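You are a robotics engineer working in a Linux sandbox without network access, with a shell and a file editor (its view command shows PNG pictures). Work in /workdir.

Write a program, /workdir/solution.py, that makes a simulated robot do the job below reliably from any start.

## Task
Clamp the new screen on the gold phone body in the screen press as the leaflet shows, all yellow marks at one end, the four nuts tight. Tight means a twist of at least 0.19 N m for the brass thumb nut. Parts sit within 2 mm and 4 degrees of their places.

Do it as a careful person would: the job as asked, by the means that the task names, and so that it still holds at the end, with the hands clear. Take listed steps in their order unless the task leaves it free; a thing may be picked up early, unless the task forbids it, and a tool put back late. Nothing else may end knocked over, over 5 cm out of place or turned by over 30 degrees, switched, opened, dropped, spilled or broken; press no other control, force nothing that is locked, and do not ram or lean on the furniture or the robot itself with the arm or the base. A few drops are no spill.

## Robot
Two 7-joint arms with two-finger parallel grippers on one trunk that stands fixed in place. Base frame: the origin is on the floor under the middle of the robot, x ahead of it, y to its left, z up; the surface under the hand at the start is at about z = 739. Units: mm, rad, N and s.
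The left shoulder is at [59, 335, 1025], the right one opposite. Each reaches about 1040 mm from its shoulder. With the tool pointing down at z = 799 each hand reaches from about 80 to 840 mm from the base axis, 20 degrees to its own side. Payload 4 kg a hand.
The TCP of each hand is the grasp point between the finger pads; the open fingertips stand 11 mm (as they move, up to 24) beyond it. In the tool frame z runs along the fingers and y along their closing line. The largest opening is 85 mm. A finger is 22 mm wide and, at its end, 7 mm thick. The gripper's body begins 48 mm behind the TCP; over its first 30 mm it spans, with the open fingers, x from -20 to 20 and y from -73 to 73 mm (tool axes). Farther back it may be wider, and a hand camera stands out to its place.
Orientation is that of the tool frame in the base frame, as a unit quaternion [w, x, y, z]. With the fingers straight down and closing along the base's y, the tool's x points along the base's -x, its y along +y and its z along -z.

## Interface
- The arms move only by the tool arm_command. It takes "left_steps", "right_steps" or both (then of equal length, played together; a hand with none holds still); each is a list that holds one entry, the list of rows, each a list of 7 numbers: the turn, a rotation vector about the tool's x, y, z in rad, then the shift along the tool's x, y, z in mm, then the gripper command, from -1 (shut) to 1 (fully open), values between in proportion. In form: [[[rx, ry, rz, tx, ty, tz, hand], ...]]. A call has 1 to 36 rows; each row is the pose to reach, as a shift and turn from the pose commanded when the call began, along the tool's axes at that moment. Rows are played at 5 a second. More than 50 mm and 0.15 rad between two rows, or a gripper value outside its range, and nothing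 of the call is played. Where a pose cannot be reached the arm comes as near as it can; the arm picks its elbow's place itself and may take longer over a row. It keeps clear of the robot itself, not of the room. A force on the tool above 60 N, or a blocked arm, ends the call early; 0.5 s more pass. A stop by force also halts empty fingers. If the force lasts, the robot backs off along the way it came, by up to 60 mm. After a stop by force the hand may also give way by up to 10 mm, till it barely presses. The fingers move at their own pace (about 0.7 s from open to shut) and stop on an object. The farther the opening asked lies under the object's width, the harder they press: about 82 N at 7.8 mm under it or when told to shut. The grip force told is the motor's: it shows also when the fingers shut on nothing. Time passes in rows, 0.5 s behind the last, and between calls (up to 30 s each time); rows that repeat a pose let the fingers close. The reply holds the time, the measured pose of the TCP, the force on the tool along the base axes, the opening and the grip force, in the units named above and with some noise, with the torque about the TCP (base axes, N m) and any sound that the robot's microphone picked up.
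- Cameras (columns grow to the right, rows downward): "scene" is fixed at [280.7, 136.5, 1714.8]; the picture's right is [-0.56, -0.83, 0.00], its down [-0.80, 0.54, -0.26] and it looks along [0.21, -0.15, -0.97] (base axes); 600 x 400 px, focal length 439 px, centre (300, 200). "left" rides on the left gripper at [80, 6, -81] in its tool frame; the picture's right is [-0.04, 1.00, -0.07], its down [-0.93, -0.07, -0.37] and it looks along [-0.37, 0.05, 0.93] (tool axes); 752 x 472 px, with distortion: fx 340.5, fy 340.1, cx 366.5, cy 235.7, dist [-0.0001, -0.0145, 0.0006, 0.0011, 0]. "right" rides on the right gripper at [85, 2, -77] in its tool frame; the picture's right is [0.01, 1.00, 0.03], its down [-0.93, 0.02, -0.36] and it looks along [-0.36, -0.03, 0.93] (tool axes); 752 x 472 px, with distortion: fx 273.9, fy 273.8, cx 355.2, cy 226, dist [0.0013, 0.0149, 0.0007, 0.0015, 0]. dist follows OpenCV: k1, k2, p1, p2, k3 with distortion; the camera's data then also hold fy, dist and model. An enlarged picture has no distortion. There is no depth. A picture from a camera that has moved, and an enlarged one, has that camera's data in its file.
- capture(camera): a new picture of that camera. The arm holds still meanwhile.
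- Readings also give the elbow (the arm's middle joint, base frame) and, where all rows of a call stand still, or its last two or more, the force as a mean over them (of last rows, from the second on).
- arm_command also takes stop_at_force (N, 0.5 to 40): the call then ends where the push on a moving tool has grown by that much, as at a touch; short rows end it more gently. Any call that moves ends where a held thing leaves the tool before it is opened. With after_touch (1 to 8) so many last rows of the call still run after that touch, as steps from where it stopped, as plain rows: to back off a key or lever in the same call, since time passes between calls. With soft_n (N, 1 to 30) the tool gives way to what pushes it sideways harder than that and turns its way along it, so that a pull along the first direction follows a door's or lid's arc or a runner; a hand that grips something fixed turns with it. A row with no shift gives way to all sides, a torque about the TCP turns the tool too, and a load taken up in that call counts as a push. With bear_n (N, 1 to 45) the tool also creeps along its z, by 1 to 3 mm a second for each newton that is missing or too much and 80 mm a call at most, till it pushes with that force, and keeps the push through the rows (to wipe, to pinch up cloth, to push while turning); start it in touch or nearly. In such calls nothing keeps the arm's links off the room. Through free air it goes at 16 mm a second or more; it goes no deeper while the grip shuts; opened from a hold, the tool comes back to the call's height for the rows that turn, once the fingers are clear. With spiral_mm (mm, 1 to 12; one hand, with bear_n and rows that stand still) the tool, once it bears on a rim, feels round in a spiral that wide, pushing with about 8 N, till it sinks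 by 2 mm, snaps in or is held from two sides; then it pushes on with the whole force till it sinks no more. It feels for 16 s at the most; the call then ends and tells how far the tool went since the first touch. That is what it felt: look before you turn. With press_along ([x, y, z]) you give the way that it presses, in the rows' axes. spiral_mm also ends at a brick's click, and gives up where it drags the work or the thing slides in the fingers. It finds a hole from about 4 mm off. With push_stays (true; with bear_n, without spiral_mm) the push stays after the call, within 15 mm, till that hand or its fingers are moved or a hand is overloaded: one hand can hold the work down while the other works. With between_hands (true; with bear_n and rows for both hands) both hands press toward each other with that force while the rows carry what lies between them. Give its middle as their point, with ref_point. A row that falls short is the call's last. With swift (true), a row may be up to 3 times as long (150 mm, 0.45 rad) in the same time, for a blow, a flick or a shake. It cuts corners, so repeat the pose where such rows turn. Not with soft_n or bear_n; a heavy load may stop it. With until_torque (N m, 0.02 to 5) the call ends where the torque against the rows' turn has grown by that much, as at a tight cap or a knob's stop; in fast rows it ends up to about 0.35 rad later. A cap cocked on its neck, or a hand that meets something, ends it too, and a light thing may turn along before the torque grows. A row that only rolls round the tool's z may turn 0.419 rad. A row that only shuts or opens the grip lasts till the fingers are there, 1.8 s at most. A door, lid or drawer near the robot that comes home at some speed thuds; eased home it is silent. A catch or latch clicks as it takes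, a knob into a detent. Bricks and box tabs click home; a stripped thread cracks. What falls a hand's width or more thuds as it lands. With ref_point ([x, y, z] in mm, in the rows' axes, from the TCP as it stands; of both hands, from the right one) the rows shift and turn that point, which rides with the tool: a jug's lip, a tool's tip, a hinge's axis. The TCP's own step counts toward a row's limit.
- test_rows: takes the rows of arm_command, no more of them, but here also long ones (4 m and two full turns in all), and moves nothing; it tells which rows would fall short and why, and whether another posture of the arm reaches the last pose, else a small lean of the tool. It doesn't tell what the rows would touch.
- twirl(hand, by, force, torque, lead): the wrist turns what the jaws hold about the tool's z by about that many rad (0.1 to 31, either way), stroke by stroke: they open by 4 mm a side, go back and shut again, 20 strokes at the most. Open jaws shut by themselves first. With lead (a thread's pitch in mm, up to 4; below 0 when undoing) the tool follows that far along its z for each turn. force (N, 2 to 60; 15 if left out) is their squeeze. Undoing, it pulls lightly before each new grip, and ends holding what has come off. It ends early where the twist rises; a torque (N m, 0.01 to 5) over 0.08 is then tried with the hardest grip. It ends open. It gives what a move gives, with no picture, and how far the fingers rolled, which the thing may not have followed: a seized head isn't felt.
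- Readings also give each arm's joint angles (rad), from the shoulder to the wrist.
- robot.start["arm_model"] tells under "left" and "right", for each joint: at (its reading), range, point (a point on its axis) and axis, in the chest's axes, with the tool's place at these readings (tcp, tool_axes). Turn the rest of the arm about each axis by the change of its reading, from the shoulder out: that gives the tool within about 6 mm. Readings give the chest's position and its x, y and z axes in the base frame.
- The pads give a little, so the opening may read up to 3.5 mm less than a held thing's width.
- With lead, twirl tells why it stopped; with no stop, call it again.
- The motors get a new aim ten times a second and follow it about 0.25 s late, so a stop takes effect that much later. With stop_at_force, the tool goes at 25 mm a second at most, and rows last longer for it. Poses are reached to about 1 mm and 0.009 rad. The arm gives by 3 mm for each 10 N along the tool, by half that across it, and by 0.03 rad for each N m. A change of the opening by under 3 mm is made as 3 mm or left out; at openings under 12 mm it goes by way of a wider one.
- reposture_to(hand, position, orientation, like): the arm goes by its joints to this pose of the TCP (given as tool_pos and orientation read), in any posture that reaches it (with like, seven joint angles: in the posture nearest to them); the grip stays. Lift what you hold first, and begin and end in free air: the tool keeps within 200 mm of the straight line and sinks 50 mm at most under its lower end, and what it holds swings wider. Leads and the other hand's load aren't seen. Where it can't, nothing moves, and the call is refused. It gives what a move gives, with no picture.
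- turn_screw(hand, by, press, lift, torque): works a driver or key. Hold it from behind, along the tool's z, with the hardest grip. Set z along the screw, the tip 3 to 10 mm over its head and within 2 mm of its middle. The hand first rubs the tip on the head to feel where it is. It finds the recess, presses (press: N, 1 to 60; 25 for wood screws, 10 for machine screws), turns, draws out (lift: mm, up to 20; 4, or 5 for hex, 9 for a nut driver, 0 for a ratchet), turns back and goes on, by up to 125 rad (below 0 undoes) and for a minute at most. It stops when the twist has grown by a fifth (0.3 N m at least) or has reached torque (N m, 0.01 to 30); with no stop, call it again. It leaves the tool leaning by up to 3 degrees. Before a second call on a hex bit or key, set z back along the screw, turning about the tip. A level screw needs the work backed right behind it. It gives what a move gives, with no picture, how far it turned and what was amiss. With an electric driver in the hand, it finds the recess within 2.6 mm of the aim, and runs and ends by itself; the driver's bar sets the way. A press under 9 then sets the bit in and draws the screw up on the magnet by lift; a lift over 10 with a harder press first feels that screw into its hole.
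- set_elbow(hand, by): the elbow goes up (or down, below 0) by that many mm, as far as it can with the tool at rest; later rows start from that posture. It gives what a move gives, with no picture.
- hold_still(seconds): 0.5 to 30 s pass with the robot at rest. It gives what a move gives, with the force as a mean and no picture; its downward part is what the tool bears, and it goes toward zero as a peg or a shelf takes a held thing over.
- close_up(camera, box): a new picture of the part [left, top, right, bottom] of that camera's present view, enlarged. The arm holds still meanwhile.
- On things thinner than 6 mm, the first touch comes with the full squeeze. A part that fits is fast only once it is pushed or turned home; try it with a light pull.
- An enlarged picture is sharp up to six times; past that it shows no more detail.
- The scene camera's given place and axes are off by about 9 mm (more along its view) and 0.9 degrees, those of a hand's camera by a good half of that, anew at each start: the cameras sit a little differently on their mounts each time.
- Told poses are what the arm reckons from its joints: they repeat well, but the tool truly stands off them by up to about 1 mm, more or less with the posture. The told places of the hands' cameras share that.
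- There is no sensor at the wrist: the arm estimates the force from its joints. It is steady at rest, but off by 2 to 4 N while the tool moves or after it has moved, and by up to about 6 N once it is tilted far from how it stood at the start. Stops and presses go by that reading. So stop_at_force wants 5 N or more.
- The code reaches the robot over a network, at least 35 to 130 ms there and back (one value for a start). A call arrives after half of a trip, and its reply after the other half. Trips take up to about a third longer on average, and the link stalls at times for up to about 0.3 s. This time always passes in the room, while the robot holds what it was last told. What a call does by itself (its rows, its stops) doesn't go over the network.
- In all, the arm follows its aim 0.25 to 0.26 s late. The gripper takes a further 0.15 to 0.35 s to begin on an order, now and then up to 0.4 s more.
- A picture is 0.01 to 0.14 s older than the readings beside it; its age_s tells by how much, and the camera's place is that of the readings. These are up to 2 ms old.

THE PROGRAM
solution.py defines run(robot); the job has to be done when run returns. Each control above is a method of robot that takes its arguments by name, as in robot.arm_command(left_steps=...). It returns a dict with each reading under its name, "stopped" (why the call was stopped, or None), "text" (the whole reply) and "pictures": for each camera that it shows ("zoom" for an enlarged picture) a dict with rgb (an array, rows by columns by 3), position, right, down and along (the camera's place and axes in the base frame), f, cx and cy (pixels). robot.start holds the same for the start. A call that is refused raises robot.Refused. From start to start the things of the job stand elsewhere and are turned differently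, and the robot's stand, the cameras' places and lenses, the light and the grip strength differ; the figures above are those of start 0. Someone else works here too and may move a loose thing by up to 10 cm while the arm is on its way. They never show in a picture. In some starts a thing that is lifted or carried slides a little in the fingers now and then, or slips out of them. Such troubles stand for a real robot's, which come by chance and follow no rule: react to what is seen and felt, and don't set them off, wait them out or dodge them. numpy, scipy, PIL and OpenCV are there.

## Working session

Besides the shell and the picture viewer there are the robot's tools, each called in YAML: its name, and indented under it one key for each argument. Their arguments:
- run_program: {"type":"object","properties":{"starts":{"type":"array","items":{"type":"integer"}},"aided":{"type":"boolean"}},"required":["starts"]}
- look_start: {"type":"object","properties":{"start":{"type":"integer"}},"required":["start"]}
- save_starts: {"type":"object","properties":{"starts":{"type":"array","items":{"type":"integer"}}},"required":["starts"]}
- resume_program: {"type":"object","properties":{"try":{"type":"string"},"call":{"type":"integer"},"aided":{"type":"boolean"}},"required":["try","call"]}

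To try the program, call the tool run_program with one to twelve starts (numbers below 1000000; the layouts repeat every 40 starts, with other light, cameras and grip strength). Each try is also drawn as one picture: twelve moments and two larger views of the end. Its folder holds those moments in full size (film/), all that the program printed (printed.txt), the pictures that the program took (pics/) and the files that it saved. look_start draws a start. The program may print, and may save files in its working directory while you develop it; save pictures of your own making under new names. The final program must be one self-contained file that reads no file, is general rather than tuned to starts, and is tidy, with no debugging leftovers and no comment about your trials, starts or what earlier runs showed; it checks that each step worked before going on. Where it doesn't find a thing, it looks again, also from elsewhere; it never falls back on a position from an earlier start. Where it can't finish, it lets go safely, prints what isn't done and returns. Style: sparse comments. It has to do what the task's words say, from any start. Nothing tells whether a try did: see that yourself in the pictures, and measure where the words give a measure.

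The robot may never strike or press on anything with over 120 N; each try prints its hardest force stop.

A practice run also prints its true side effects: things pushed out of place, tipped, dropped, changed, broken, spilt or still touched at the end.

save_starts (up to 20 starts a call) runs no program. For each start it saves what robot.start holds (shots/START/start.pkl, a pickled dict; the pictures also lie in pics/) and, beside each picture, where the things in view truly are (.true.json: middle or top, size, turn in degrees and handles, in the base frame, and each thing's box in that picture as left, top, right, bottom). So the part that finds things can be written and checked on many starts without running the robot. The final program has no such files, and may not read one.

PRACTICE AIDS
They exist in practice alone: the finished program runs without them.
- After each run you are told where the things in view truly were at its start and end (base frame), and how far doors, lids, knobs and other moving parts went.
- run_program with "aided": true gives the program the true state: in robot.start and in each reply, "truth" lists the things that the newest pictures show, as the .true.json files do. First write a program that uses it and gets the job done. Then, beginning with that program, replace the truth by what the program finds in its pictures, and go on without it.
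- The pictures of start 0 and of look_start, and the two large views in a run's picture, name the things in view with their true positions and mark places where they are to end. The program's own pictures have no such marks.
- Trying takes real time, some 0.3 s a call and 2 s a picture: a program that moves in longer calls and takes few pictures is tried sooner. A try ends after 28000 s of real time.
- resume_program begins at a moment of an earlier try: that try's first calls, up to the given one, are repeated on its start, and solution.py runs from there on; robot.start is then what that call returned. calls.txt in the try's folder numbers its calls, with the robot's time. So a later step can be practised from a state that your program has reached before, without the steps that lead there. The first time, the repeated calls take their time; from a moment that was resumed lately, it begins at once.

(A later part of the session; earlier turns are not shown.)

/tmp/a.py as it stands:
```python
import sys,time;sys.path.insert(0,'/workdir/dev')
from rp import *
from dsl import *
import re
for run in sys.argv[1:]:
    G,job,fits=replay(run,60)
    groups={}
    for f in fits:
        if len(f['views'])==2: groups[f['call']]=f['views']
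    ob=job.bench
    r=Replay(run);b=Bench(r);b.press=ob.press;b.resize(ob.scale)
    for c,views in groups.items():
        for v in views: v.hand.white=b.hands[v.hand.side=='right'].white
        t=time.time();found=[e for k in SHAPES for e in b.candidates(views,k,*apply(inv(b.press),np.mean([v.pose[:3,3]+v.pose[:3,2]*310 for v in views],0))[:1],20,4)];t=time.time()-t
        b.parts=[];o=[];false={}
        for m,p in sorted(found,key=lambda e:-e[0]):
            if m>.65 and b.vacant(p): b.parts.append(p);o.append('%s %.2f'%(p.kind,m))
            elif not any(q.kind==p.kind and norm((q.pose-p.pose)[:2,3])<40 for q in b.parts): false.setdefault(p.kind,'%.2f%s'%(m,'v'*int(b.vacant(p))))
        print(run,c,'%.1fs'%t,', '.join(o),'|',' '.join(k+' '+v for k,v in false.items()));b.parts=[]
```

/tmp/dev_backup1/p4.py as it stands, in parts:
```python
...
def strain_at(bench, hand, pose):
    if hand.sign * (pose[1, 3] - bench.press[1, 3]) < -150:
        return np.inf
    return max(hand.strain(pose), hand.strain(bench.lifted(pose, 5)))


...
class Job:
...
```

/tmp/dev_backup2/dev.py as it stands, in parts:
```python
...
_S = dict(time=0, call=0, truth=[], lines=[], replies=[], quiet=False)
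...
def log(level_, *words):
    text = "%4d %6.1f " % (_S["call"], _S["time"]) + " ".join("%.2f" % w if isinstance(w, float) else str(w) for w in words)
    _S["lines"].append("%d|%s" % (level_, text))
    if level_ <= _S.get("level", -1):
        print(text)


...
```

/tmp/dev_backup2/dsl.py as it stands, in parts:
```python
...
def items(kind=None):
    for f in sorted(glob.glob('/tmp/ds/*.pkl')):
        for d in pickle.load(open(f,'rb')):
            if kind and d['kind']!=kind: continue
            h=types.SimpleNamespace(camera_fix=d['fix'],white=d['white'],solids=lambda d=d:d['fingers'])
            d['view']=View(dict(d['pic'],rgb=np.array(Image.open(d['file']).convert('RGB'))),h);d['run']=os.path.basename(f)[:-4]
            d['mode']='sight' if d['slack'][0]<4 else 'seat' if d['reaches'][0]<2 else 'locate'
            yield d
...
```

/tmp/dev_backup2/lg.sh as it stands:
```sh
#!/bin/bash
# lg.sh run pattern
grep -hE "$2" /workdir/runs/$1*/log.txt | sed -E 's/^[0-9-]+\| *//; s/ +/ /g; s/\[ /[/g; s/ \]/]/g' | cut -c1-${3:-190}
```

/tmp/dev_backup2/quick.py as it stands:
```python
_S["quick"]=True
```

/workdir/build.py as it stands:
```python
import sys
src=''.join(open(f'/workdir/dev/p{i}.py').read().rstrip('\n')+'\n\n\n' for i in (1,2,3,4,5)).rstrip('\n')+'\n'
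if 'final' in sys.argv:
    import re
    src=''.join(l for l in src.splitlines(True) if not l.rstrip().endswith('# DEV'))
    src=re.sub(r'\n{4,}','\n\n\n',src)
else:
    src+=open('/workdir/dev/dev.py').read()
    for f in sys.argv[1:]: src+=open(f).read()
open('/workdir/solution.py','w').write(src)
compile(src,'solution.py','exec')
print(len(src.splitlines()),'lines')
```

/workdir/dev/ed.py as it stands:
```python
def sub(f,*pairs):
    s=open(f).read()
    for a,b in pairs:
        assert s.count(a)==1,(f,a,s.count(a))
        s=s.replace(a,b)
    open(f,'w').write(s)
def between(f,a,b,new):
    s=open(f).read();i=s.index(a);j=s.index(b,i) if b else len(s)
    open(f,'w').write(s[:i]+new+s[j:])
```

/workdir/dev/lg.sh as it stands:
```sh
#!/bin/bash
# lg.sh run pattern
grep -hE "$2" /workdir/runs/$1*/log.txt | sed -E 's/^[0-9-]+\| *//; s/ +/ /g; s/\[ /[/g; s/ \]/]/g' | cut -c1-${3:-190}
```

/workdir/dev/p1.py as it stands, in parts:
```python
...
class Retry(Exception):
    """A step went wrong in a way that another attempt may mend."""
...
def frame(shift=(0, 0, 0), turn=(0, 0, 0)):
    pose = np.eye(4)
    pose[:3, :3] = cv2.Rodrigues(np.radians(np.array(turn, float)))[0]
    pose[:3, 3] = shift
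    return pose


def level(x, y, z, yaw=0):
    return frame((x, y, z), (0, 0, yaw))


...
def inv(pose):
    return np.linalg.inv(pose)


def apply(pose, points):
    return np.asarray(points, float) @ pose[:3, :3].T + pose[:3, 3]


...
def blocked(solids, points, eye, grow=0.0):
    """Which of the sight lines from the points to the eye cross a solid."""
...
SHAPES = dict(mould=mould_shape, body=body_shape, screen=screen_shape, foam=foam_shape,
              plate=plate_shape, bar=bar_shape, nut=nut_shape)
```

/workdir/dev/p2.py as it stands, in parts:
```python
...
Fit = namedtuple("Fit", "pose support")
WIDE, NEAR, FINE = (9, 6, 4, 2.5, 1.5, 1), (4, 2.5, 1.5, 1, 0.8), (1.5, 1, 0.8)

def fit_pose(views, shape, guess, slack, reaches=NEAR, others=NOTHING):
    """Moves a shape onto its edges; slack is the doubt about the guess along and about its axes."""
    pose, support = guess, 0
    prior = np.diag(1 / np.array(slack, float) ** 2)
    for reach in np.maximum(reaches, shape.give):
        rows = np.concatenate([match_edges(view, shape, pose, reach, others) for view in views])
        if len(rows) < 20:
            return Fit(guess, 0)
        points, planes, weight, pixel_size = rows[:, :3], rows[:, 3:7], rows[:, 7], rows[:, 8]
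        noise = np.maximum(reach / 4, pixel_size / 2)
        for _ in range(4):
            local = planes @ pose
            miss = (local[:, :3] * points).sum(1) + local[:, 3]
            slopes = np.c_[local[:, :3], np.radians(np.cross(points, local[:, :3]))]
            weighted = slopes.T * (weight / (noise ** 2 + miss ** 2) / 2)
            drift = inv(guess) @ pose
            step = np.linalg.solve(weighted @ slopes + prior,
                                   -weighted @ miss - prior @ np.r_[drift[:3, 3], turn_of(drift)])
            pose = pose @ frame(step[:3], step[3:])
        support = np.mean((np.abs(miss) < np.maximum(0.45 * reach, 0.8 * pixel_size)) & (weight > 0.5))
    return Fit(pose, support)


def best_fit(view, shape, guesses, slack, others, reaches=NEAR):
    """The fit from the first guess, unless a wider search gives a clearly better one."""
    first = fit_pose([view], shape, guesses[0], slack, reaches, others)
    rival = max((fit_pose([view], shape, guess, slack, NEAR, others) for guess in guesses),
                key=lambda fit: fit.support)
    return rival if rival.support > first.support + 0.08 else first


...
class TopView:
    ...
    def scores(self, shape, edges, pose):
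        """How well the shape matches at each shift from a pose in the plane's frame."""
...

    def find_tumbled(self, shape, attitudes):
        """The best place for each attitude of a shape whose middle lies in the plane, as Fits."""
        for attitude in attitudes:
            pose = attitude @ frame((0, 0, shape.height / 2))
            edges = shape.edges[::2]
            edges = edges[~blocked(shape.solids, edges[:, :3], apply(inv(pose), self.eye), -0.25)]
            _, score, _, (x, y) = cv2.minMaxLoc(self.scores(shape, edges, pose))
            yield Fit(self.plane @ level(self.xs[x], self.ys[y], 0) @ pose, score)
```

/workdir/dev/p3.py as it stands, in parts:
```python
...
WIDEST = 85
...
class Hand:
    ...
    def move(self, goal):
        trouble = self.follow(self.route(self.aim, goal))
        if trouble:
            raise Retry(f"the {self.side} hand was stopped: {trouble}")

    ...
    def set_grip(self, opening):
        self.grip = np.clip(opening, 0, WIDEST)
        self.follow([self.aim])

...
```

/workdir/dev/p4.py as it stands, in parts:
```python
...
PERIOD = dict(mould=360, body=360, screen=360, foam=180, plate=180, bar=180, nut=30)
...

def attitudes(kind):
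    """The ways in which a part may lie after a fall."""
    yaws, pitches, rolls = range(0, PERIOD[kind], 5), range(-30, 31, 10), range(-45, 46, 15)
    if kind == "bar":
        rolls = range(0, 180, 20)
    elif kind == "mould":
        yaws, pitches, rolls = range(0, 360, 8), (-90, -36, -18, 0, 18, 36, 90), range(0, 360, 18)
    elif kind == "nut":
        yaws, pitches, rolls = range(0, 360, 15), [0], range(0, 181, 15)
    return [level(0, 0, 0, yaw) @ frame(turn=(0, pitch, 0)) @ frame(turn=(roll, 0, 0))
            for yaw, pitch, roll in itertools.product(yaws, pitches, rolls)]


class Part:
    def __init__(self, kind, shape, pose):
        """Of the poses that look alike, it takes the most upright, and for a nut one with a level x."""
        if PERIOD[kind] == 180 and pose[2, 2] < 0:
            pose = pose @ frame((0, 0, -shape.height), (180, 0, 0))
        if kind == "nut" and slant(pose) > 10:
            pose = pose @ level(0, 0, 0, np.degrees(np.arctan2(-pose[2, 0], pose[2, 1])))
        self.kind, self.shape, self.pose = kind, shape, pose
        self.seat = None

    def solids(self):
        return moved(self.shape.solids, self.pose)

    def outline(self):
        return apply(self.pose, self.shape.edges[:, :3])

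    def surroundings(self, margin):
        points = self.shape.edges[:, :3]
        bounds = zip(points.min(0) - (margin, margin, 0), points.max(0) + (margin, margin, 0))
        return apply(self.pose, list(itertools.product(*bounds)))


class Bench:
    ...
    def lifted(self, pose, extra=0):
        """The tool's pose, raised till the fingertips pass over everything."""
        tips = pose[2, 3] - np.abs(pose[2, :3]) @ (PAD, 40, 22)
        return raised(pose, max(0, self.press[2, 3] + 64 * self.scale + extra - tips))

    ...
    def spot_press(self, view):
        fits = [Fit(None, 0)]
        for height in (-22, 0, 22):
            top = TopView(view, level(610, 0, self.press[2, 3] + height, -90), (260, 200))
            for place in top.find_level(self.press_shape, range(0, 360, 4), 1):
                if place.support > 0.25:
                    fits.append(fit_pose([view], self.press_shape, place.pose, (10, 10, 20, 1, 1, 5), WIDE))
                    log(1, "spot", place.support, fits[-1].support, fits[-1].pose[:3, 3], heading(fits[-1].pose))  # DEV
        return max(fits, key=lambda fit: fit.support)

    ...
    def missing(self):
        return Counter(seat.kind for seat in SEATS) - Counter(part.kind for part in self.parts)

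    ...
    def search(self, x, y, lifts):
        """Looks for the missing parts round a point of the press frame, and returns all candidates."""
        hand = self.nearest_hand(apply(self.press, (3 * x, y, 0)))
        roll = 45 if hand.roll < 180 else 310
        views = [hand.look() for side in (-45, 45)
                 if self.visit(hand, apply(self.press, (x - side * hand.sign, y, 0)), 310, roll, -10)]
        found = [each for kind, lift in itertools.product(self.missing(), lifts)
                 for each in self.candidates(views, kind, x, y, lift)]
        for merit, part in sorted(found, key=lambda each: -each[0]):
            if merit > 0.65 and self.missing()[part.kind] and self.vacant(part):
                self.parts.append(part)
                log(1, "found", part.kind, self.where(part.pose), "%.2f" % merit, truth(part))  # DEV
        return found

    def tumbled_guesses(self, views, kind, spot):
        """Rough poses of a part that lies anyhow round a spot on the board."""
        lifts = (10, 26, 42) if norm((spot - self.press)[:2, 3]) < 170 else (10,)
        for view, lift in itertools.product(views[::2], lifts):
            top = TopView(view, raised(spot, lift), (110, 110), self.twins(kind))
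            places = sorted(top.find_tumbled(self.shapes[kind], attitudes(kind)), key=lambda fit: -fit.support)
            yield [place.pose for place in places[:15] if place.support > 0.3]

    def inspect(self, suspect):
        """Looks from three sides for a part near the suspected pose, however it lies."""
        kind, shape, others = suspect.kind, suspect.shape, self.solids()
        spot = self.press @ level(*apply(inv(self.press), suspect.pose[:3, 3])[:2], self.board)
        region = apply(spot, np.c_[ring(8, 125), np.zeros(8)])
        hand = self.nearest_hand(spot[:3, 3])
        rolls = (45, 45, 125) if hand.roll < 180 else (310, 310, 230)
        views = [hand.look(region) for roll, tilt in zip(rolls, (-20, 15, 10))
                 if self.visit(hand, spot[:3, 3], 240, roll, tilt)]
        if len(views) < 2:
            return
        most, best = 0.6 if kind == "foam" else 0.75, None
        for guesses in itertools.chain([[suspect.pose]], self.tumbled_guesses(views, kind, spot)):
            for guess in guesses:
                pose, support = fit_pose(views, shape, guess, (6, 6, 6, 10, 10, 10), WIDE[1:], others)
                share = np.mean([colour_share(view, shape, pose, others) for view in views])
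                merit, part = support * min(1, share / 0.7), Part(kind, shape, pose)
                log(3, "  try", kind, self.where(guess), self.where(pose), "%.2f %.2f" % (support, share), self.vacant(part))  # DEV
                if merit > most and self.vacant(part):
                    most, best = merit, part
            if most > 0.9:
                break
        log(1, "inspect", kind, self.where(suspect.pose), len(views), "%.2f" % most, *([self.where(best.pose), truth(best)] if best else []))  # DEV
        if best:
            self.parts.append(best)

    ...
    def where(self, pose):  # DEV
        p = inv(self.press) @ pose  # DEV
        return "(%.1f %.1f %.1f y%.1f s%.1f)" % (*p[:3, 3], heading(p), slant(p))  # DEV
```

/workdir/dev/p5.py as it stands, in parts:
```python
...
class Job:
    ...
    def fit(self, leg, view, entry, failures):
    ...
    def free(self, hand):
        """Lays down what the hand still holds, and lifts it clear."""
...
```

```bash
cd /workdir && python - <<'EOF'
import sys;sys.path.insert(0,'/workdir/dev')
from ed import *
between('dev/p2.py','    def find_tumbled(',None,'''    def find_tumbled(self, shape, attitude):
        """The best place for a shape in that attitude with its middle in the plane, as a Fit."""
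        pose, edges = attitude @ frame((0, 0, shape.height / 2)), shape.edges[::2]
        edges = edges[~blocked(shape.solids, edges[:, :3], apply(inv(pose), self.eye), -0.25)]
        _, score, _, (x, y) = cv2.minMaxLoc(self.scores(shape, edges, pose))
        return Fit(self.plane @ level(self.xs[x], self.ys[y], 0) @ pose, score)
''')
sub('dev/p2.py',('''def fit_pose(''','''def strongest(fits):
    return max(fits, key=lambda fit: fit.support)


def fit_pose('''),
('''    rival = max((fit_pose([view], shape, guess, slack, NEAR, others) for guess in guesses),
                key=lambda fit: fit.support)
''','''    rival = strongest(fit_pose([view], shape, guess, slack, NEAR, others) for guess in guesses)
'''))
between('dev/p4.py','def attitudes(','class Part','''def attitudes(kind):
    """The ways in which a part may lie after a fall, in groups that differ little."""
    step, pitches, rolls = 4, range(-32, 33, 8), range(-48, 49, 12)
    if kind == "bar":
        rolls = range(0, 180, 15)
    elif kind == "mould":
        step, pitches, rolls = 6, (-90, -36, -18, 0, 18, 36, 90), range(0, 360, 18)
    elif kind == "nut":
        step, pitches, rolls = 15, [0], range(0, 181, 15)
    for first, pitch, roll in itertools.product(range(0, 180 if PERIOD[kind] == 180 else 360, 90), pitches, rolls):
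        leaning = frame(turn=(0, pitch, 0)) @ frame(turn=(roll, 0, 0))
        yield [level(0, 0, 0, yaw) @ leaning for yaw in range(first, first + 90, step)]


''')
sub('dev/p4.py',('''            places = sorted(top.find_tumbled(self.shapes[kind], attitudes(kind)), key=lambda fit: -fit.support)
            yield [place.pose for place in places[:15] if place.support > 0.3]
''','''            places = [strongest(top.find_tumbled(self.shapes[kind], attitude) for attitude in group)
                      for group in attitudes(kind)]
            yield [pose for pose, score in sorted(places, key=lambda fit: -fit.support)[:40] if score > 0.3]
'''),
('return max(fits, key=lambda fit: fit.support)','return strongest(fits)'))
EOF
python build.py; export OMP_NUM_THREADS=1 OPENBLAS_NUM_THREADS=1
cat >> /tmp/a.py <<'EOF'
        best={}
        for l in S._S['lines']:
            m=re.search(r'cand (\w+) \((\S+) (\S+) .*\) (\S+) (\S+)',l)
            if m and float(m[4])>.6: best.setdefault((m[1],round(float(m[2])/40),round(float(m[3])/40)),[]).append((float(m[4])*float(m[5]),m[4],m[5]))
        print('    ',' '.join('%s %s/%s'%(k[0],*[x[1:] for x in max(v)[1:]]) for k,v in best.items()));S._S['lines'].clear()
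EOF
(python /tmp/a.py 013_start3 014_start1 014_start19 > /tmp/o1 2>&1 & python /tmp/a.py 014_start2 014_start17 > /tmp/o2 2>&1; wait; cat /tmp/o1 /tmp/o2 | grep "^  ")
```

```text
1577 lines
     mould .82/.87 body .97/.97 screen .68/.59 foam .96/.80 bar .93/.86 nut .96/.83 nut .96/.89
     mould .91/.92 screen .99/.94 plate .88/.71 bar .91/.82 nut .96/.90 nut .94/.88
     mould .87/.82 mould .68/.83 foam .98/.74 plate .77/.83 bar .94/.85 nut .97/.81 nut .96/.86
     mould .88/.90 body .98/.00 screen .98/.98 screen .62/.58 bar .90/.89 nut .96/.88 nut .96/.98
     mould .89/.88 body .97/.94 screen .67/.78 foam .98/.99 bar .90/.89 nut .95/.88 nut .95/.91
     mould .90/.81 screen .99/.98 plate .85/.90 bar .90/.83 nut .94/.89 nut .96/.85
     mould .91/.91 foam .98/.80 plate .84/.77 bar .96/.87 nut .97/.89 nut .95/.90
     mould .87/.88 body .97/.00 screen .98/.00 screen .75/.56 bar .91/.85 nut .93/.94 nut .93/.85
     mould .90/.85 body .98/.95 screen .62/.63 foam .98/.92 bar .92/.89 nut .86/.84 nut .97/.87
     mould .92/.91 screen .99/.99 plate .90/.85 bar .92/.84 nut .96/.93 nut .96/.89
```

```bash
cd /workdir && python - <<'EOF'
import sys;sys.path.insert(0,'/workdir/dev')
from ed import *
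sub('dev/p4.py',('merit > 0.65 and','merit > 0.6 and'),('0.6 if kind == "foam" else 0.75','0.6 if kind == "foam" else 0.7'))
EOF
cat > dev/drops.py <<'EOF'

_fill, _carry = Job.fill, Job.carry
def _fill2(self, seat):
    _S.setdefault("rng", np.random.default_rng(int(self.bench.scale * 1e4) + _S.get("seed", 0)))
    _S["drop"] = seat.kind in _S.get("kinds", SHAPES)
    try:
        _fill(self, seat)
        log(-1, "seated", seat.kind)
    except GiveUp as e:
        log(-1, "GIVEUP", e)
        for h in self.bench.hands: self.free(h)
        while self.bench.missing()[seat.kind]:
            self.bench.parts.append(Part(seat.kind, self.bench.shapes[seat.kind], level(0, 0, 0))); self.bench.parts[-1].seat = seat
def _carry2(self, hand, pose):
    if not _S.pop("drop", False):
        return _carry(self, hand, pose)
    rng, b = _S["rng"], self.bench
    hand.move(b.lifted(hand.aim, 10))
    k = 1 if hand.part.kind in ("mould", "nut", "bar") else 0.3
    for _ in range(200):
        share = rng.uniform(0, 1)
        g = frame(share * ((pose @ inv(hand.hold))[:3, 3] - hand.aim[:3, 3]) * (1, 1, 0)) @ hand.aim @ frame(turn=(k * rng.uniform(-35, 35), k * rng.uniform(-30, 45), rng.uniform(-30, 30)))
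        g = b.lifted(g, 15)
        if strain_at(b, hand, g) < 2: break
    else:
        g = hand.aim
    hand.move(g)
    hand.set_grip(min(WIDEST, hand.grasp.width + 25))
    hand.part.pose = hand.pose @ hand.hold
    log(0, "DROP", hand.part.kind, b.where(hand.part.pose))
    hand.part = None
    raise Retry("dropped on purpose")
Job.fill, Job.carry = _fill2, _carry2
EOF
python build.py dev/quick.py dev/drops.py
```

```text
1611 lines
```

run_program:
  starts: [4,10]
  aided: true

```text
start 4: the program ran to its end; ended at 4192 s after 2036 calls; force stops 0; side effects: none; picture: runs/015_start4/film.png
truly, at the start (base frame, mm): green mould end middle [655.0, -16.0, 766.0], turned 176.0 degrees; blue clamp bar middle [595.0, 209.0, 763.0], turned -77.0 degrees; green mould end middle [640.0, -134.0, 766.0], turned 174.0 degrees; blue clamp bar middle [552.0, -342.0, 765.0], turned 89.0 degrees; gold phone body middle [537.0, 97.0, 765.0], turned 80.0 degrees; new white screen middle [626.0, 101.0, 763.0], turned 96.0 degrees; orange foam pad middle [505.0, -245.0, 763.0], turned -96.0 degrees; black pressure plate middle [593.0, -246.0, 765.0], turned 102.0 degrees; brass thumb nut middle [550.0, 251.0, 761.0], turned -117.0 degrees; brass thumb nut middle [617.0, 252.0, 761.0], turned -65.0 degrees; brass thumb nut middle [505.0, -389.0, 761.0], turned 18.0 degrees; brass thumb nut middle [581.0, -395.0, 761.0], turned -76.0 degrees; screen press middle [546.0, -71.0, 782.0], turned -96.0 degrees; grey job board middle [574.0, -74.0, 755.0], turned -96.0 degrees; green radio board middle [495.0, -509.0, 763.0], turned -85.0 degrees; blue contact plate middle [421.0, -515.0, 763.0], turned -85.0 degrees
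truly, at the end (base frame, mm): green mould end middle [537.0, -28.0, 780.0], turned -49.0 degrees; blue clamp bar middle [475.0, 41.0, 797.0], turned -49.0 degrees; green mould end middle [458.0, 63.0, 775.0], turned 131.0 degrees; blue clamp bar middle [518.0, -6.0, 800.0], turned 131.0 degrees; gold phone body middle [498.0, 18.0, 775.0], turned -49.0 degrees; new white screen middle [497.0, 18.0, 780.0], turned -49.0 degrees; orange foam pad middle [497.0, 18.0, 784.0], turned -49.0 degrees; black pressure plate middle [496.0, 19.0, 791.0], turned 131.0 degrees; brass thumb nut middle [481.0, -38.0, 809.0], turned -12.0 degrees; brass thumb nut middle [399.0, -104.0, 755.0], turned 1.0 degrees; brass thumb nut middle [552.0, 25.0, 813.0], turned -48.0 degrees; brass thumb nut middle [614.0, -183.0, 761.0], turned 173.0 degrees; blue contact plate middle [421.0, -515.0, 763.0], turned -85.0 degrees; green radio board middle [495.0, -509.0, 763.0], turned -85.0 degrees; test fixture middle [451.0, -640.0, 772.0], turned -85.0 degrees; beige job board middle [474.0, -637.0, 756.0], turned -85.0 degrees
it lies differently
Trying the bar again: dropped on purpose
 436  979.3 seated bar
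Trying the nut again: dropped on purpose
Trying the nut again: it lies differently
Trying the nut again: it does not sit in its place
 494 1104.3 seated nut
Trying the nut again: dropped on purpose
Trying the nut again: it does not sit in its place
Trying the nut again: it does not sit in its place
Trying the nut again: it does not sit in its place
Trying the nut again: it does not sit in its place
Trying the nut again: it came off the stud
Trying the nut again: it came off the stud
Trying the nut again: it does not go in
Trying the nut again: it came off the stud
Trying the nut again: it slipped out of the fingers
Trying the nut again: it slipped out of the fingers
Trying the nut again: it lies differently
Trying the nut again: it slipped out of the fingers
Trying the nut again: it came off the stud
 960 1974.5 GIVEUP the nut could not be fitted
Trying the nut again: dropped on purpose
Trying the nut again: it slipped out of the fingers
Trying the nut again: it came off the stud
Trying the nut again: it slipped out of the fingers
Trying the nut again: it is stuck
Trying the nut again: it is stuck
Trying the nut again: it is stuck
Trying the nut again: it is stuck
Trying the nut again: it slipped out of the fingers
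Trying the nut again: it came off the stud
Trying the nut again: it came off the stud
Trying the nut again: it came off the stud
Trying the nut again: it came off the stud
Trying the nut again: it does not go in
1340 2716.5 GIVEUP the nut could not be fitted
Trying the nut again: the left hand was stopped: stopped in row 11 (left hand): the held thing left the tool; the commanded pose is now the measured one
While laying a part down: it slipped out of the fingers
Trying the nut again: it slipped out of the fingers
Trying the nut again: it is not where it was
Trying the nut again: it is not where it was
Trying the nut again: it does not sit in its place
Trying the nut again: it slipped out of the fingers
Trying the nut again: it slipped out of the fingers
Trying the nut again: it slipped out of the fingers
Trying the nut again: it came off the stud
Trying the nut again: it came off the stud
Trying the nut again: it came off the stud
Trying the nut again: it is not where it was
Trying the nut again: it is not where it was
Trying the nut again: it slipped out of the fingers
2035 4188.6 GIVEUP the nut could not be fitted
2036 4192.0 end: real 6174 cpu 850 retries 63

start 10: the program ran to its end; ended at 6276 s after 3113 calls; force stops 0; side effects: pr bar was dropped, not set down; picture: runs/015_start10/film.png
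truly, at the start (base frame, mm): green mould end middle [743.0, 49.0, 757.0], turned 21.0 degrees; blue clamp bar middle [636.0, 265.0, 756.0], turned -87.0 degrees; green mould end middle [736.0, -83.0, 757.0], turned 172.0 degrees; blue clamp bar middle [664.0, -298.0, 756.0], turned 74.0 degrees; gold phone body middle [715.0, -211.0, 756.0], turned 106.0 degrees; new white screen middle [684.0, 165.0, 754.0], turned -102.0 degrees; orange foam pad middle [621.0, -200.0, 753.0], turned -87.0 degrees; black pressure plate middle [595.0, 151.0, 756.0], turned 93.0 degrees; brass thumb nut middle [583.0, 309.0, 752.0], turned -125.0 degrees; brass thumb nut middle [649.0, 321.0, 752.0], turned 16.0 degrees; brass thumb nut middle [618.0, -333.0, 752.0], turned 14.0 degrees; brass thumb nut middle [683.0, -364.0, 752.0], turned 16.0 degrees; screen press middle [636.0, -18.0, 773.0], turned -87.0 degrees; grey job board middle [665.0, -16.0, 746.0], turned -87.0 degrees; blue contact plate middle [658.0, -483.0, 755.0], turned -91.0 degrees; green radio board middle [735.0, -484.0, 755.0], turned -91.0 degrees
truly, at the end (base frame, mm): 
not go in
Trying the bar again: it does not go in
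1094 2077.8 GIVEUP the bar could not be fitted
Trying the bar again: dropped on purpose
Trying the bar again: it does not go in
Trying the bar again: it does not go in
Trying the bar again: it does not go in
Trying the bar again: it does not go in
Trying the bar again: it does not go in
Trying the bar again: it does not go in
Trying the bar again: it does not go in
Trying the bar again: it does not go in
Trying the bar again: it does not go in
Trying the bar again: it does not go in
Trying the bar again: it does not go in
Trying the bar again: it does not go in
Trying the bar again: it does not go in
1759 3415.8 GIVEUP the bar could not be fitted
Trying the nut again: dropped on purpose
Trying the nut again: it slipped out of the fingers
Trying the nut again: it came off the stud
Trying the nut again: it came off the stud
Trying the nut again: it came off the stud
Trying the nut again: it slipped out of the fingers
Trying the nut again: the fingers did not get hold
Trying the nut again: the fingers did not get hold
Trying the nut again: it came off the stud
2307 4592.1 GIVEUP the nut could not be fitted
Trying the nut again: the fingers did not get hold
Trying the nut again: dropped on purpose
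Trying the nut again: it came off the stud
Trying the nut again: it slipped out of the fingers
Trying the nut again: it came off the stud
Trying the nut again: it came off the stud
Trying the nut again: it came off the stud
Trying the nut again: the fingers met something
Trying the nut again: the fingers met something
Trying the nut again: the fingers met something
2558 5148.0 GIVEUP the nut could not be fitted
Trying the nut again: dropped on purpose
Trying the nut again: it does not sit in its place
2621 5273.0 seated nut
Trying the nut again: the fingers did not get hold
Trying the nut again: the fingers did not get hold
Trying the nut again: dropped on purpose
Trying the nut again: it does not sit in its place
Trying the nut again: it does not sit in its place
Trying the nut again: it came off the stud
Trying the nut again: it does not sit in its place
Trying the nut again: it does not sit in its place
Trying the nut again: it does not sit in its place
Trying the nut again: it came off the stud
Trying the nut again: it came off the stud
Trying the nut again: it came off the stud
Trying the nut again: it came off the stud
3112 6273.7 GIVEUP the nut could not be fitted
3113 6276.2 end: real 8486 cpu 1288 retries 75
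```

```bash
cd /workdir && dev/lg.sh 015_start4 'DROP|RETRY|inspect|plan|seated|placed|GIVEUP|found' 175 | awk '$1<620' | grep -v "dropped on" | sed -E 's/ways_//'
```

```text
17 27.5 found bar (269.0 32.7 3.6 y95.0 s0.1) 0.73 T[0.3 -0. 0.5] yaw 89.0/-1 tilt 0
17 27.5 found mould (52.8 90.6 8.2 y0.2 s0.1) 0.72 T[-0.1 0.5 1.] yaw 174.0/-96 tilt 0
17 27.5 found nut (319.4 -9.6 9.3 y0.7 s0.1) 0.72 T[0.1 1.1 7.1] yaw 18.0/-95 tilt 0
17 27.5 found foam (178.2 -22.3 4.1 y-0.3 s0.1) 0.71 T[1.6 -1.1 4.8] yaw -96.0/-96 tilt 0
17 27.5 found nut (318.8 67.5 2.4 y0.1 s0.1) 0.70 T[0.9 -0. 0.2] yaw -76.0/-96 tilt 0
34 56.8 found body (-167.0 -28.8 3.0 y175.8 s0.3) 0.94 T[-0.9 1.3 1.9] yaw 80.0/80 tilt 0
34 56.8 found screen (-179.4 59.8 -1.8 y-168.1 s0.4) 0.91 T[-0.5 -0.1 1.3] yaw 96.0/96 tilt 0
34 56.8 found nut (-328.9 35.7 2.5 y4.6 s0.1) 0.87 T[0.9 0.1 2.3] yaw -65.0/-92 tilt 0
34 56.8 found nut (-321.3 -31.0 1.6 y2.0 s0.1) 0.82 T[0.8 0.8 1.4] yaw -117.0/-94 tilt 0
34 56.8 found mould (-66.1 91.7 8.1 y2.6 s0.3) 0.77 T[-1.6 0.3 1.5] yaw 176.0/-94 tilt 0
34 56.8 found bar (-284.0 17.1 -1.3 y108.3 s0.4) 0.65 T[-0.4 0.5 -0.6] yaw -77.0/12 tilt 5
49 81.3 found plate (170.3 64.8 5.0 y18.1 s0.2) 0.62 T[-0.6 -1.3 3.] yaw 102.0/-78 tilt 0
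49 81.3 plan mould to_seat 3.4 right w 14/24 [-0. 0. 12.68] tilt 0 lean 0 roll 122 | tilt -0 lean -0 roll 220 | (-68.9 -0.0 19.7 y-90.0 s0.0)
58 101.2 DROP mould (-66.6 64.8 106.0 y9.3 s27.2)
64 111.2 inspect mould (-66.6 64.8 106.0 y9.3 s27.2) 3 0.80 (-63.7 74.7 15.4 y4.3 s26.7) T[-0.2 0.2 0.8] yaw 178.0/-92 tilt 28
64 111.2 plan mould to_seat 4.4 right w 75/85 [0. 7.93 2.78] tilt 0 lean -0 roll 204 | tilt -0 lean 0 roll 309 | (-68.9 -0.0 19.7 y-90.0 s0.0)
78 166.1 placed mould off [-0.37 0.11 -0.76] [0.66 -0.05 -0.04]
78 166.1 seated mould
78 166.1 plan mould to_seat 7.7 right w 75/85 [-0. -3.28 5.74] tilt -6 lean -0 roll 209 | tilt 21 lean -0 roll 77 | (68.9 0.0 19.7 y90.0 s0.0)
86 182.4 DROP mould (23.3 31.7 109.5 y-0.6 s19.3)
92 193.0 inspect mould (23.3 31.7 109.5 y-0.6 s19.3) 3 0.84 (24.0 34.7 23.7 y-18.0 s8.9) T[-0.1 -0. -0.2] yaw 155.0/-114 tilt 9
92 193.0 plan mould to_seat 3.3 right w 75/85 [0. 15.87 2.78] tilt -8 lean 3 roll 223 | tilt 0 lean -0 roll 120 | (68.9 0.0 19.7 y90.0 s0.0)
94 224.6 placed mould off [34.4 44.88 3.75] [-8.9 6.18 -108.2]
106 246.0 placed mould off [-0.42 -0.42 -0.43] [-1.06 -0.03 -0.02]
106 246.0 seated mould
106 246.0 plan body to_seat 3.5 left w 58/68 [0. -0. 12.67] tilt 0 lean -0 roll 287 | tilt -0 lean 0 roll 124 | (0.0 -0.0 12.7 y0.0 s0.0)
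115 262.8 DROP body (-142.9 -26.4 94.7 y-179.5 s11.1)
121 271.0 inspect body (-142.9 -26.4 94.7 y-179.5 s11.1) 3 0.97 (-144.6 -29.3 1.8 y-177.6 s7.6) T[0.2 0.6 0.7] yaw 87.0/86 tilt 7
121 271.0 plan body to_seat 2.8 left w 58/68 [0. -0. 12.67] tilt -7 lean -1 roll 283 | tilt -0 lean 0 roll 124 | (0.0 -0.0 12.7 y0.0 s0.0)
136 307.8 placed body off [0.1 -0.15 0.78] [-0.06 0.06 -0.05]
136 307.8 seated body
136 307.8 plan screen to_seat 4.0 left w 58/68 [-0. 0. 15.64] tilt -0 lean 0 roll 119 | tilt 0 lean -0 roll 304 | (0.0 -0.0 15.5 y0.0 s0.0)
144 322.1 DROP screen (-127.6 44.8 90.6 y170.6 s7.8)
150 331.4 inspect screen (-127.6 44.8 90.6 y170.6 s7.8) 3 0.99 (-127.7 44.8 6.8 y171.3 s16.4) T[-0.1 0.8 -0.2] yaw 75.0/75 tilt 16
150 331.4 plan screen to_seat 3.6 left w 58/68 [0. -0. 15.64] tilt -16 lean -0 roll 263 | tilt -0 lean 0 roll 124 | (0.0 -0.0 15.5 y0.0 s0.0)
166 367.4 placed screen off [0.38 0.69 0.49] [-0.04 -0.08 0.16]
166 367.4 seated screen
166 367.4 plan foam to_seat 5.0 right w 56/67 [-0. 0. 14.91] tilt 0 lean 0 roll 107 | tilt 0 lean -0 roll 124 | (0.0 -0.0 20.4 y0.0 s0.0)
179 396.1 DROP foam (141.8 -13.6 86.9 y-6.1 s11.0)
185 405.9 inspect foam (141.8 -13.6 86.9 y-6.1 s11.0) 3 0.87 (146.2 -14.9 -0.4 y173.1 s6.7) T[0.8 -0.3 1.1] yaw -103.0/77 tilt 8
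185 405.9 plan foam to_seat 14.5 right w 56/67 [-14.06 0. 17.54] tilt 28 lean -1 roll 54 | tilt 21 lean -0 roll 87 | (0.0 -0.0 20.4 y180.0 s0.0)
206 459.5 placed foam off [0.34 0.1 1.38] [-1.23 2.55 -0.03]
206 459.5 seated foam
206 459.5 plan plate to_seat 2.7 right w 56/67 [-0. 0. 12.93] tilt 0 lean -0 roll 87 | tilt 0 lean -0 roll 124 | (0.0 -0.0 28.5 y0.0 s0.0)
214 473.6 DROP plate (50.4 18.1 91.9 y38.0 s6.7)
220 482.4 inspect plate (50.4 18.1 91.9 y38.0 s6.7) 3 0.93 (49.9 16.3 30.9 y38.1 s2.0) T[0.4 -0.5 0.] yaw 122.0/-58 tilt 2
220 482.4 plan plate to_seat 7.0 right w 56/67 [-15.03 0. 15.] tilt 12 lean -1 roll 68 | tilt 14 lean -0 roll 106 | (0.0 -0.0 28.5 y0.0 s0.0)
222 497.3 placed plate off [49.85 16.06 3.43] [-0.32 -1.93 37.63]
234 514.4 placed plate off [-0.35 -0.08 0.88] [-0.11 0.16 -0.35]
234 514.4 seated plate
234 514.4 plan bar to_seat 4.5 right w 20/30 [0. -0. 18.67] tilt 0 lean -0 roll 180 | tilt -0 lean -0 roll 217 | (-31.7 -0.0 37.2 y90.0 s0.0)
242 530.2 DROP bar (236.8 37.2 106.4 y100.2 s39.9)
249 542.6 inspect bar (236.8 37.2 106.4 y100.2 s39.9) 3 0.84 (218.1 48.4 -3.0 y95.3 s90.0) T[-0.2 0.1 -0.1] yaw -6.0/-1 tilt 90
249 542.6 plan bar to_seat 4.6 left w 20/30 [0. -0. 18.67] tilt -0 lean -0 roll 205 | tilt -0 lean -0 roll 211 | (-31.7 -0.0 37.2 y90.0 s0.0)
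264 576.5 placed bar off [0.47 -0.45 -0.43] [0.11 0.5 -0.13]
264 576.5 seated bar
264 576.5 plan bar to_seat inf
264 576.5 plan bar aside inf
264 576.5 plan bar to_tip 22.5 right w 8/17 [-0.03 -23.34 -3.92] tilt -0 lean 0 roll 185 | tilt 0 lean -40 roll 111 | (157.9 -147.1 -6.1 y135.1 s49.9)
268 587.3 RETRY bar the fingers met something
275 600.1 inspect bar (218.0 46.0 -8.6 y99.0 s88.9) 3 0.86 (225.9 49.2 -3.5 y95.3 s89.9) T[-0.1 0.1 -0.7] yaw -5.0/-1 tilt 90
275 600.1 plan bar to_seat inf
275 600.1 plan bar aside inf
275 600.1 plan bar to_tip 22.6 right w 8/17 [3.7 25.25 -3.94] tilt -14 lean 0 roll 184 | tilt -11 lean 40 roll 237 | (157.0 -145.0 -6.1 y-90.0 s50.0)
277 612.6 RETRY bar it lies differently
284 625.0 inspect bar (225.7 44.6 -10.0 y91.6 s91.3) 3 0.86 (217.9 48.3 -3.2 y95.2 s89.2) T[-0.2 0.3 -0.4] yaw -5.0/-1 tilt 90
284 625.0 plan bar to_seat inf
284 625.0 plan bar aside inf
284 625.0 plan bar to_tip 23.5 right w 8/18 [3.72 -25.32 -3.55] tilt -14 lean 0 roll 184 | tilt -13 lean -20 roll 156 | (156.3 -145.0 -6.7 y89.9 s69.1)
286 637.0 RETRY bar it lies differently
293 649.1 inspect bar (217.9 44.3 -9.4 y98.8 s88.5) 3 0.85 (218.3 48.5 -2.7 y95.0 s89.9) T[-0.1 -0.1 0.1] yaw -5.0/-1 tilt 90
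293 649.1 plan bar to_seat inf
293 649.1 plan bar aside inf
293 649.1 plan bar to_tip 22.4 right w 8/17 [3.76 -25.29 -3.85] tilt -14 lean -0 roll 184 | tilt -11 lean -40 roll 123 | (157.9 -147.1 -6.0 y134.8 s49.8)
295 661.3 RETRY bar it lies differently
302 673.5 inspect bar (218.0 43.8 -9.9 y98.8 s88.6) 3 0.87 (218.0 48.5 -3.1 y95.2 s89.9) T[-0.1 0.1 -0.3] yaw -5.0/-1 tilt 90
302 673.5 plan bar to_seat inf
302 673.5 plan bar aside inf
302 673.5 plan bar to_tip 23.6 right w 8/17 [3.69 -25.26 -3.88] tilt -14 lean 0 roll 184 | tilt -13 lean -20 roll 156 | (156.3 -145.0 -6.7 y90.0 s69.8)
304 685.3 RETRY bar it lies differently
311 697.5 inspect bar (218.2 38.0 -11.7 y94.9 s88.5) 3 0.87 (218.4 48.6 -3.0 y95.2 s89.9) T[-0.1 -0.3 -0.2] yaw -5.0/-1 tilt 90
311 697.5 plan bar to_seat inf
311 697.5 plan bar aside inf
311 697.5 plan bar to_tip 23.6 right w 8/17 [3.69 -25.26 -3.89] tilt -14 lean -0 roll 184 | tilt -13 lean -20 roll 156 | (156.3 -145.0 -6.7 y90.0 s69.9)
313 709.2 RETRY bar it lies differently
320 721.4 inspect bar (217.9 44.1 -9.6 y98.7 s88.8) 3 0.88 (218.1 48.4 -3.0 y95.2 s89.9) T[-0.2 0. -0.1] yaw -5.0/-1 tilt 90
320 721.4 plan bar to_seat inf
320 721.4 plan bar aside inf
320 721.4 plan bar to_tip 23.6 right w 8/17 [3.7 -25.26 -3.87] tilt -14 lean 0 roll 184 | tilt -13 lean -20 roll 156 | (156.3 -145.0 -6.7 y90.0 s69.8)
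322 733.4 RETRY bar it lies differently
329 746.0 inspect bar (217.7 44.0 -9.8 y98.8 s88.6) 3 0.87 (218.3 48.4 -3.1 y95.2 s90.1) T[-0.2 -0.1 -0.2] yaw -5.0/-1 tilt 90
329 746.0 plan bar to_seat inf
329 746.0 plan bar aside inf
329 746.0 plan bar to_tip 23.6 right w 8/17 [3.69 -25.25 -3.94] tilt -14 lean 0 roll 184 | tilt -13 lean -20 roll 156 | (156.3 -145.0 -6.8 y90.0 s70.0)
331 756.9 RETRY bar it lies differently
338 769.0 inspect bar (218.0 44.1 -9.5 y98.7 s88.8) 3 0.87 (218.1 48.4 -3.5 y95.2 s89.9) T[-0.2 0. -0.7] yaw -5.0/-1 tilt 90
338 769.0 plan bar to_seat inf
338 769.0 plan bar aside inf
338 769.0 plan bar to_tip 23.6 right w 8/17 [3.69 -25.26 -3.88] tilt -14 lean -0 roll 184 | tilt -13 lean -20 roll 156 | (156.3 -145.0 -6.7 y90.0 s69.8)
340 779.6 RETRY bar it lies differently
347 792.0 inspect bar (217.7 44.2 -9.6 y98.6 s88.7) 3 0.87 (218.2 48.3 -2.9 y95.1 s89.9) T[-0.3 -0.1 -0.1] yaw -5.0/-1 tilt 90
347 792.0 plan bar to_seat inf
347 792.0 plan bar aside inf
347 792.0 plan bar to_tip 22.4 right w 8/17 [3.73 -25.28 -3.85] tilt -14 lean -0 roll 184 | tilt -11 lean -40 roll 123 | (157.9 -147.1 -6.1 y134.9 s49.8)
349 803.3 RETRY bar it lies differently
356 816.2 inspect bar (217.8 44.5 -9.1 y98.4 s88.8) 3 0.70
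390 874.9 inspect bar (198.6 47.3 22.5 y94.2 s0.0) 3 0.72 (227.5 49.2 -2.9 y95.0 s82.5) T[-0.3 -1.5 -0.6] yaw -5.0/-1 tilt 90
390 874.9 plan bar to_seat inf
390 874.9 plan bar aside inf
390 874.9 plan bar to_tip 22.3 right w 10/20 [3.63 25.54 -0.63] tilt -14 lean 0 roll 184 | tilt -13 lean 20 roll 206 | (162.5 -142.5 -6.2 y134.9 s62.5)
398 898.0 DROP bar (174.3 -110.6 87.4 y95.8 s67.3)
404 908.6 inspect bar (174.3 -110.6 87.4 y95.8 s67.3) 3 0.80 (167.7 -110.6 -6.0 y82.9 s89.4) T[-0.4 0.5 -0.] yaw -6.0/-13 tilt 90
404 908.6 plan bar to_seat inf
404 908.6 plan bar aside inf
404 908.6 plan bar to_tip 19.5 right w 8/17 [5.11 -25.78 -3.65] tilt -14 lean 0 roll 197 | tilt -11 lean -40 roll 124 | (157.9 -147.1 -4.5 y131.9 s49.3)
422 953.7 inspect bar (157.7 -147.1 -4.5 y132.1 s49.2) 3 0.90 (161.3 -140.7 -11.9 y133.6 s0.8) T[0.1 0.1 -0.8] yaw 127.0/37 tilt 0
422 953.7 plan bar to_seat 4.8 right w 20/30 [0. -0. 18.67] tilt 0 lean 1 roll 165 | tilt -0 lean -0 roll 212 | (31.7 -0.0 37.2 y90.0 s0.0)
436 979.3 placed bar off [-0.02 0.57 -0.18] [-0.74 -0.36 -0.15]
436 979.3 seated bar
436 979.3 plan nut to_seat 2.9 right w 25/35 [0. 0. 12.77] tilt 0 lean -0 roll 209 | tilt -0 lean -0 roll 209 | (31.7 47.6 55.7 y30.0 s0.0)
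444 994.5 DROP nut (92.3 56.5 98.8 y-19.2 s17.7)
450 1003.9 inspect nut (92.3 56.5 98.8 y-19.2 s17.7) 3 0.83 (120.2 90.0 -12.5 y-171.9 s179.5) T[0.8 -0.2 0.4] yaw 175.0/113 tilt 180
450 1003.9 plan nut to_seat 3.0 right w 25/35 [0. 0. 12.77] tilt -0 lean -0 roll 208 | tilt -0 lean -0 roll 209 | (31.7 47.6 55.7 y30.0 s0.0)
452 1015.7 RETRY nut it lies differently
458 1026.4 inspect nut (322.6 -3.6 7.7 y-6.6 s0.1) 3 0.79 (320.5 -6.9 1.0 y-98.2 s0.4) T[-0.3 0.2 -0.2] yaw 18.0/165 tilt 0
458 1026.4 plan nut to_seat 3.0 right w 25/35 [-0. 0. 12.77] tilt -0 lean 0 roll 217 | tilt -0 lean -0 roll 209 | (31.7 47.6 55.7 y-60.0 s0.0)
479 1072.2 placed nut off [2.43 0.27 1.59] [0.58 -0.09 148.03]
479 1072.2 RETRY nut it does not sit in its place
485 1081.0 inspect nut (33.1 45.9 56.8 y88.6 s0.5) 3 0.89 (31.4 47.7 53.8 y90.5 s1.3) T[0.5 0.7 0.] yaw -23.0/-6 tilt 0
485 1081.0 plan nut to_seat 0.0 right w 25/35 [0. -0. 12.77] tilt -1 lean -1 roll 207 | tilt -0 lean -0 roll 209 | (31.7 47.6 55.7 y90.0 s0.0)
487 1089.9 placed nut off [0.65 -0.31 -1.08] [0.71 0.46 -0.04]
494 1104.3 placed nut off [-0.28 0.13 -2.29] [0.1 -0.14 5.72]
494 1104.3 seated nut
494 1104.3 plan nut to_seat 4.3 left w 25/35 [-0. -0. 12.77] tilt 0 lean 0 roll 306 | tilt 0 lean -0 roll 309 | (31.7 -47.6 55.7 y-30.0 s0.0)
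503 1122.2 DROP nut (-176.7 -39.5 98.0 y29.9 s16.0)
509 1131.3 inspect nut (-176.7 -39.5 98.0 y29.9 s16.0) 3 0.96 (-172.4 -41.0 0.5 y-60.9 s1.4) T[-0.4 -0.3 0.1] yaw -91.0/-157 tilt 0
509 1131.3 plan nut to_seat 2.8 left w 25/35 [-0. -0. 12.77] tilt -1 lean -0 roll 287 | tilt 0 lean -0 roll 279 | (31.7 -47.6 55.7 y-90.0 s0.0)
530 1175.5 placed nut off [2.13 -0.57 1.54] [-0.03 0.25 -179.18]
530 1175.5 RETRY nut it does not sit in its place
537 1188.6 inspect nut (31.2 -49.0 57.4 y90.8 s0.2) 3 0.94 (32.3 -47.1 54.0 y88.3 s0.9) T[0.4 0.1 0.2] yaw 125.0/-8 tilt 0
537 1188.6 plan nut to_seat 0.1 right w 25/35 [0. 0. 12.77] tilt 1 lean -0 roll 186 | tilt 0 lean -0 roll 185 | (31.7 -47.6 55.7 y90.0 s0.0)
539 1191.4 placed nut off [-0.39 0.05 -2.49] [0.19 -0.47 -3.99]
546 1207.8 placed nut off [-0.23 0.55 -2.81] [0.37 0.26 5.77]
546 1207.8 RETRY nut it does not sit in its place
552 1216.5 inspect nut (31.8 -47.5 52.5 y96.3 s0.5) 3 0.93 (31.9 -47.7 53.0 y96.0 s1.2) T[-0.2 0.5 0.2] yaw 166.0/-0 tilt 0
552 1216.5 plan nut to_seat 0.1 right w 25/35 [0. -0. 12.77] tilt 1 lean -1 roll 208 | tilt -0 lean -0 roll 215 | (31.7 -47.6 55.7 y90.0 s0.0)
554 1218.8 placed nut off [-0.25 0.18 -2.9] [0.46 -0.56 5.61]
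573 1257.9 placed nut off [-2.68 -1.91 1.81] [0.78 0.04 -6.63]
573 1257.9 RETRY nut it does not sit in its place
579 1266.6 inspect nut (34.3 -49.9 57.1 y83.9 s0.9) 3 0.97 (31.2 -47.2 51.7 y83.9 s0.8) T[0.3 0.2 -0.] yaw 75.0/-12 tilt 0
579 1266.6 plan nut to_seat 0.1 right w 25/35 [0. 0. 12.77] tilt 1 lean -0 roll 191 | tilt 0 lean -0 roll 185 | (31.7 -47.6 55.7 y90.0 s0.0)
581 1269.5 placed nut off [-1.06 0.31 -4.83] [0.17 -0.37 -6.32]
600 1308.1 placed nut off [-5.81 -4.54 1.46] [0.14 -0.11 18.74]
600 1308.1 RETRY nut it does not sit in its place
606 1316.9 inspect nut (37.0 -53.0 56.7 y109.3 s0.3) 3 0.97 (33.4 -50.3 50.2 y107.6 s0.5) T[-0. 0.3 -0.5] yaw -14.0/11 tilt 0
606 1316.9 plan nut to_seat 0.2 right w 25/35 [0. -0. 12.77] tilt 0 lean -0 roll 197 | tilt 0 lean -0 roll 185 | (31.7 -47.6 55.7 y120.0 s0.0)
608 1319.5 placed nut off [-1.71 1.77 -5.96] [0.06 -0.28 -13.54]
```

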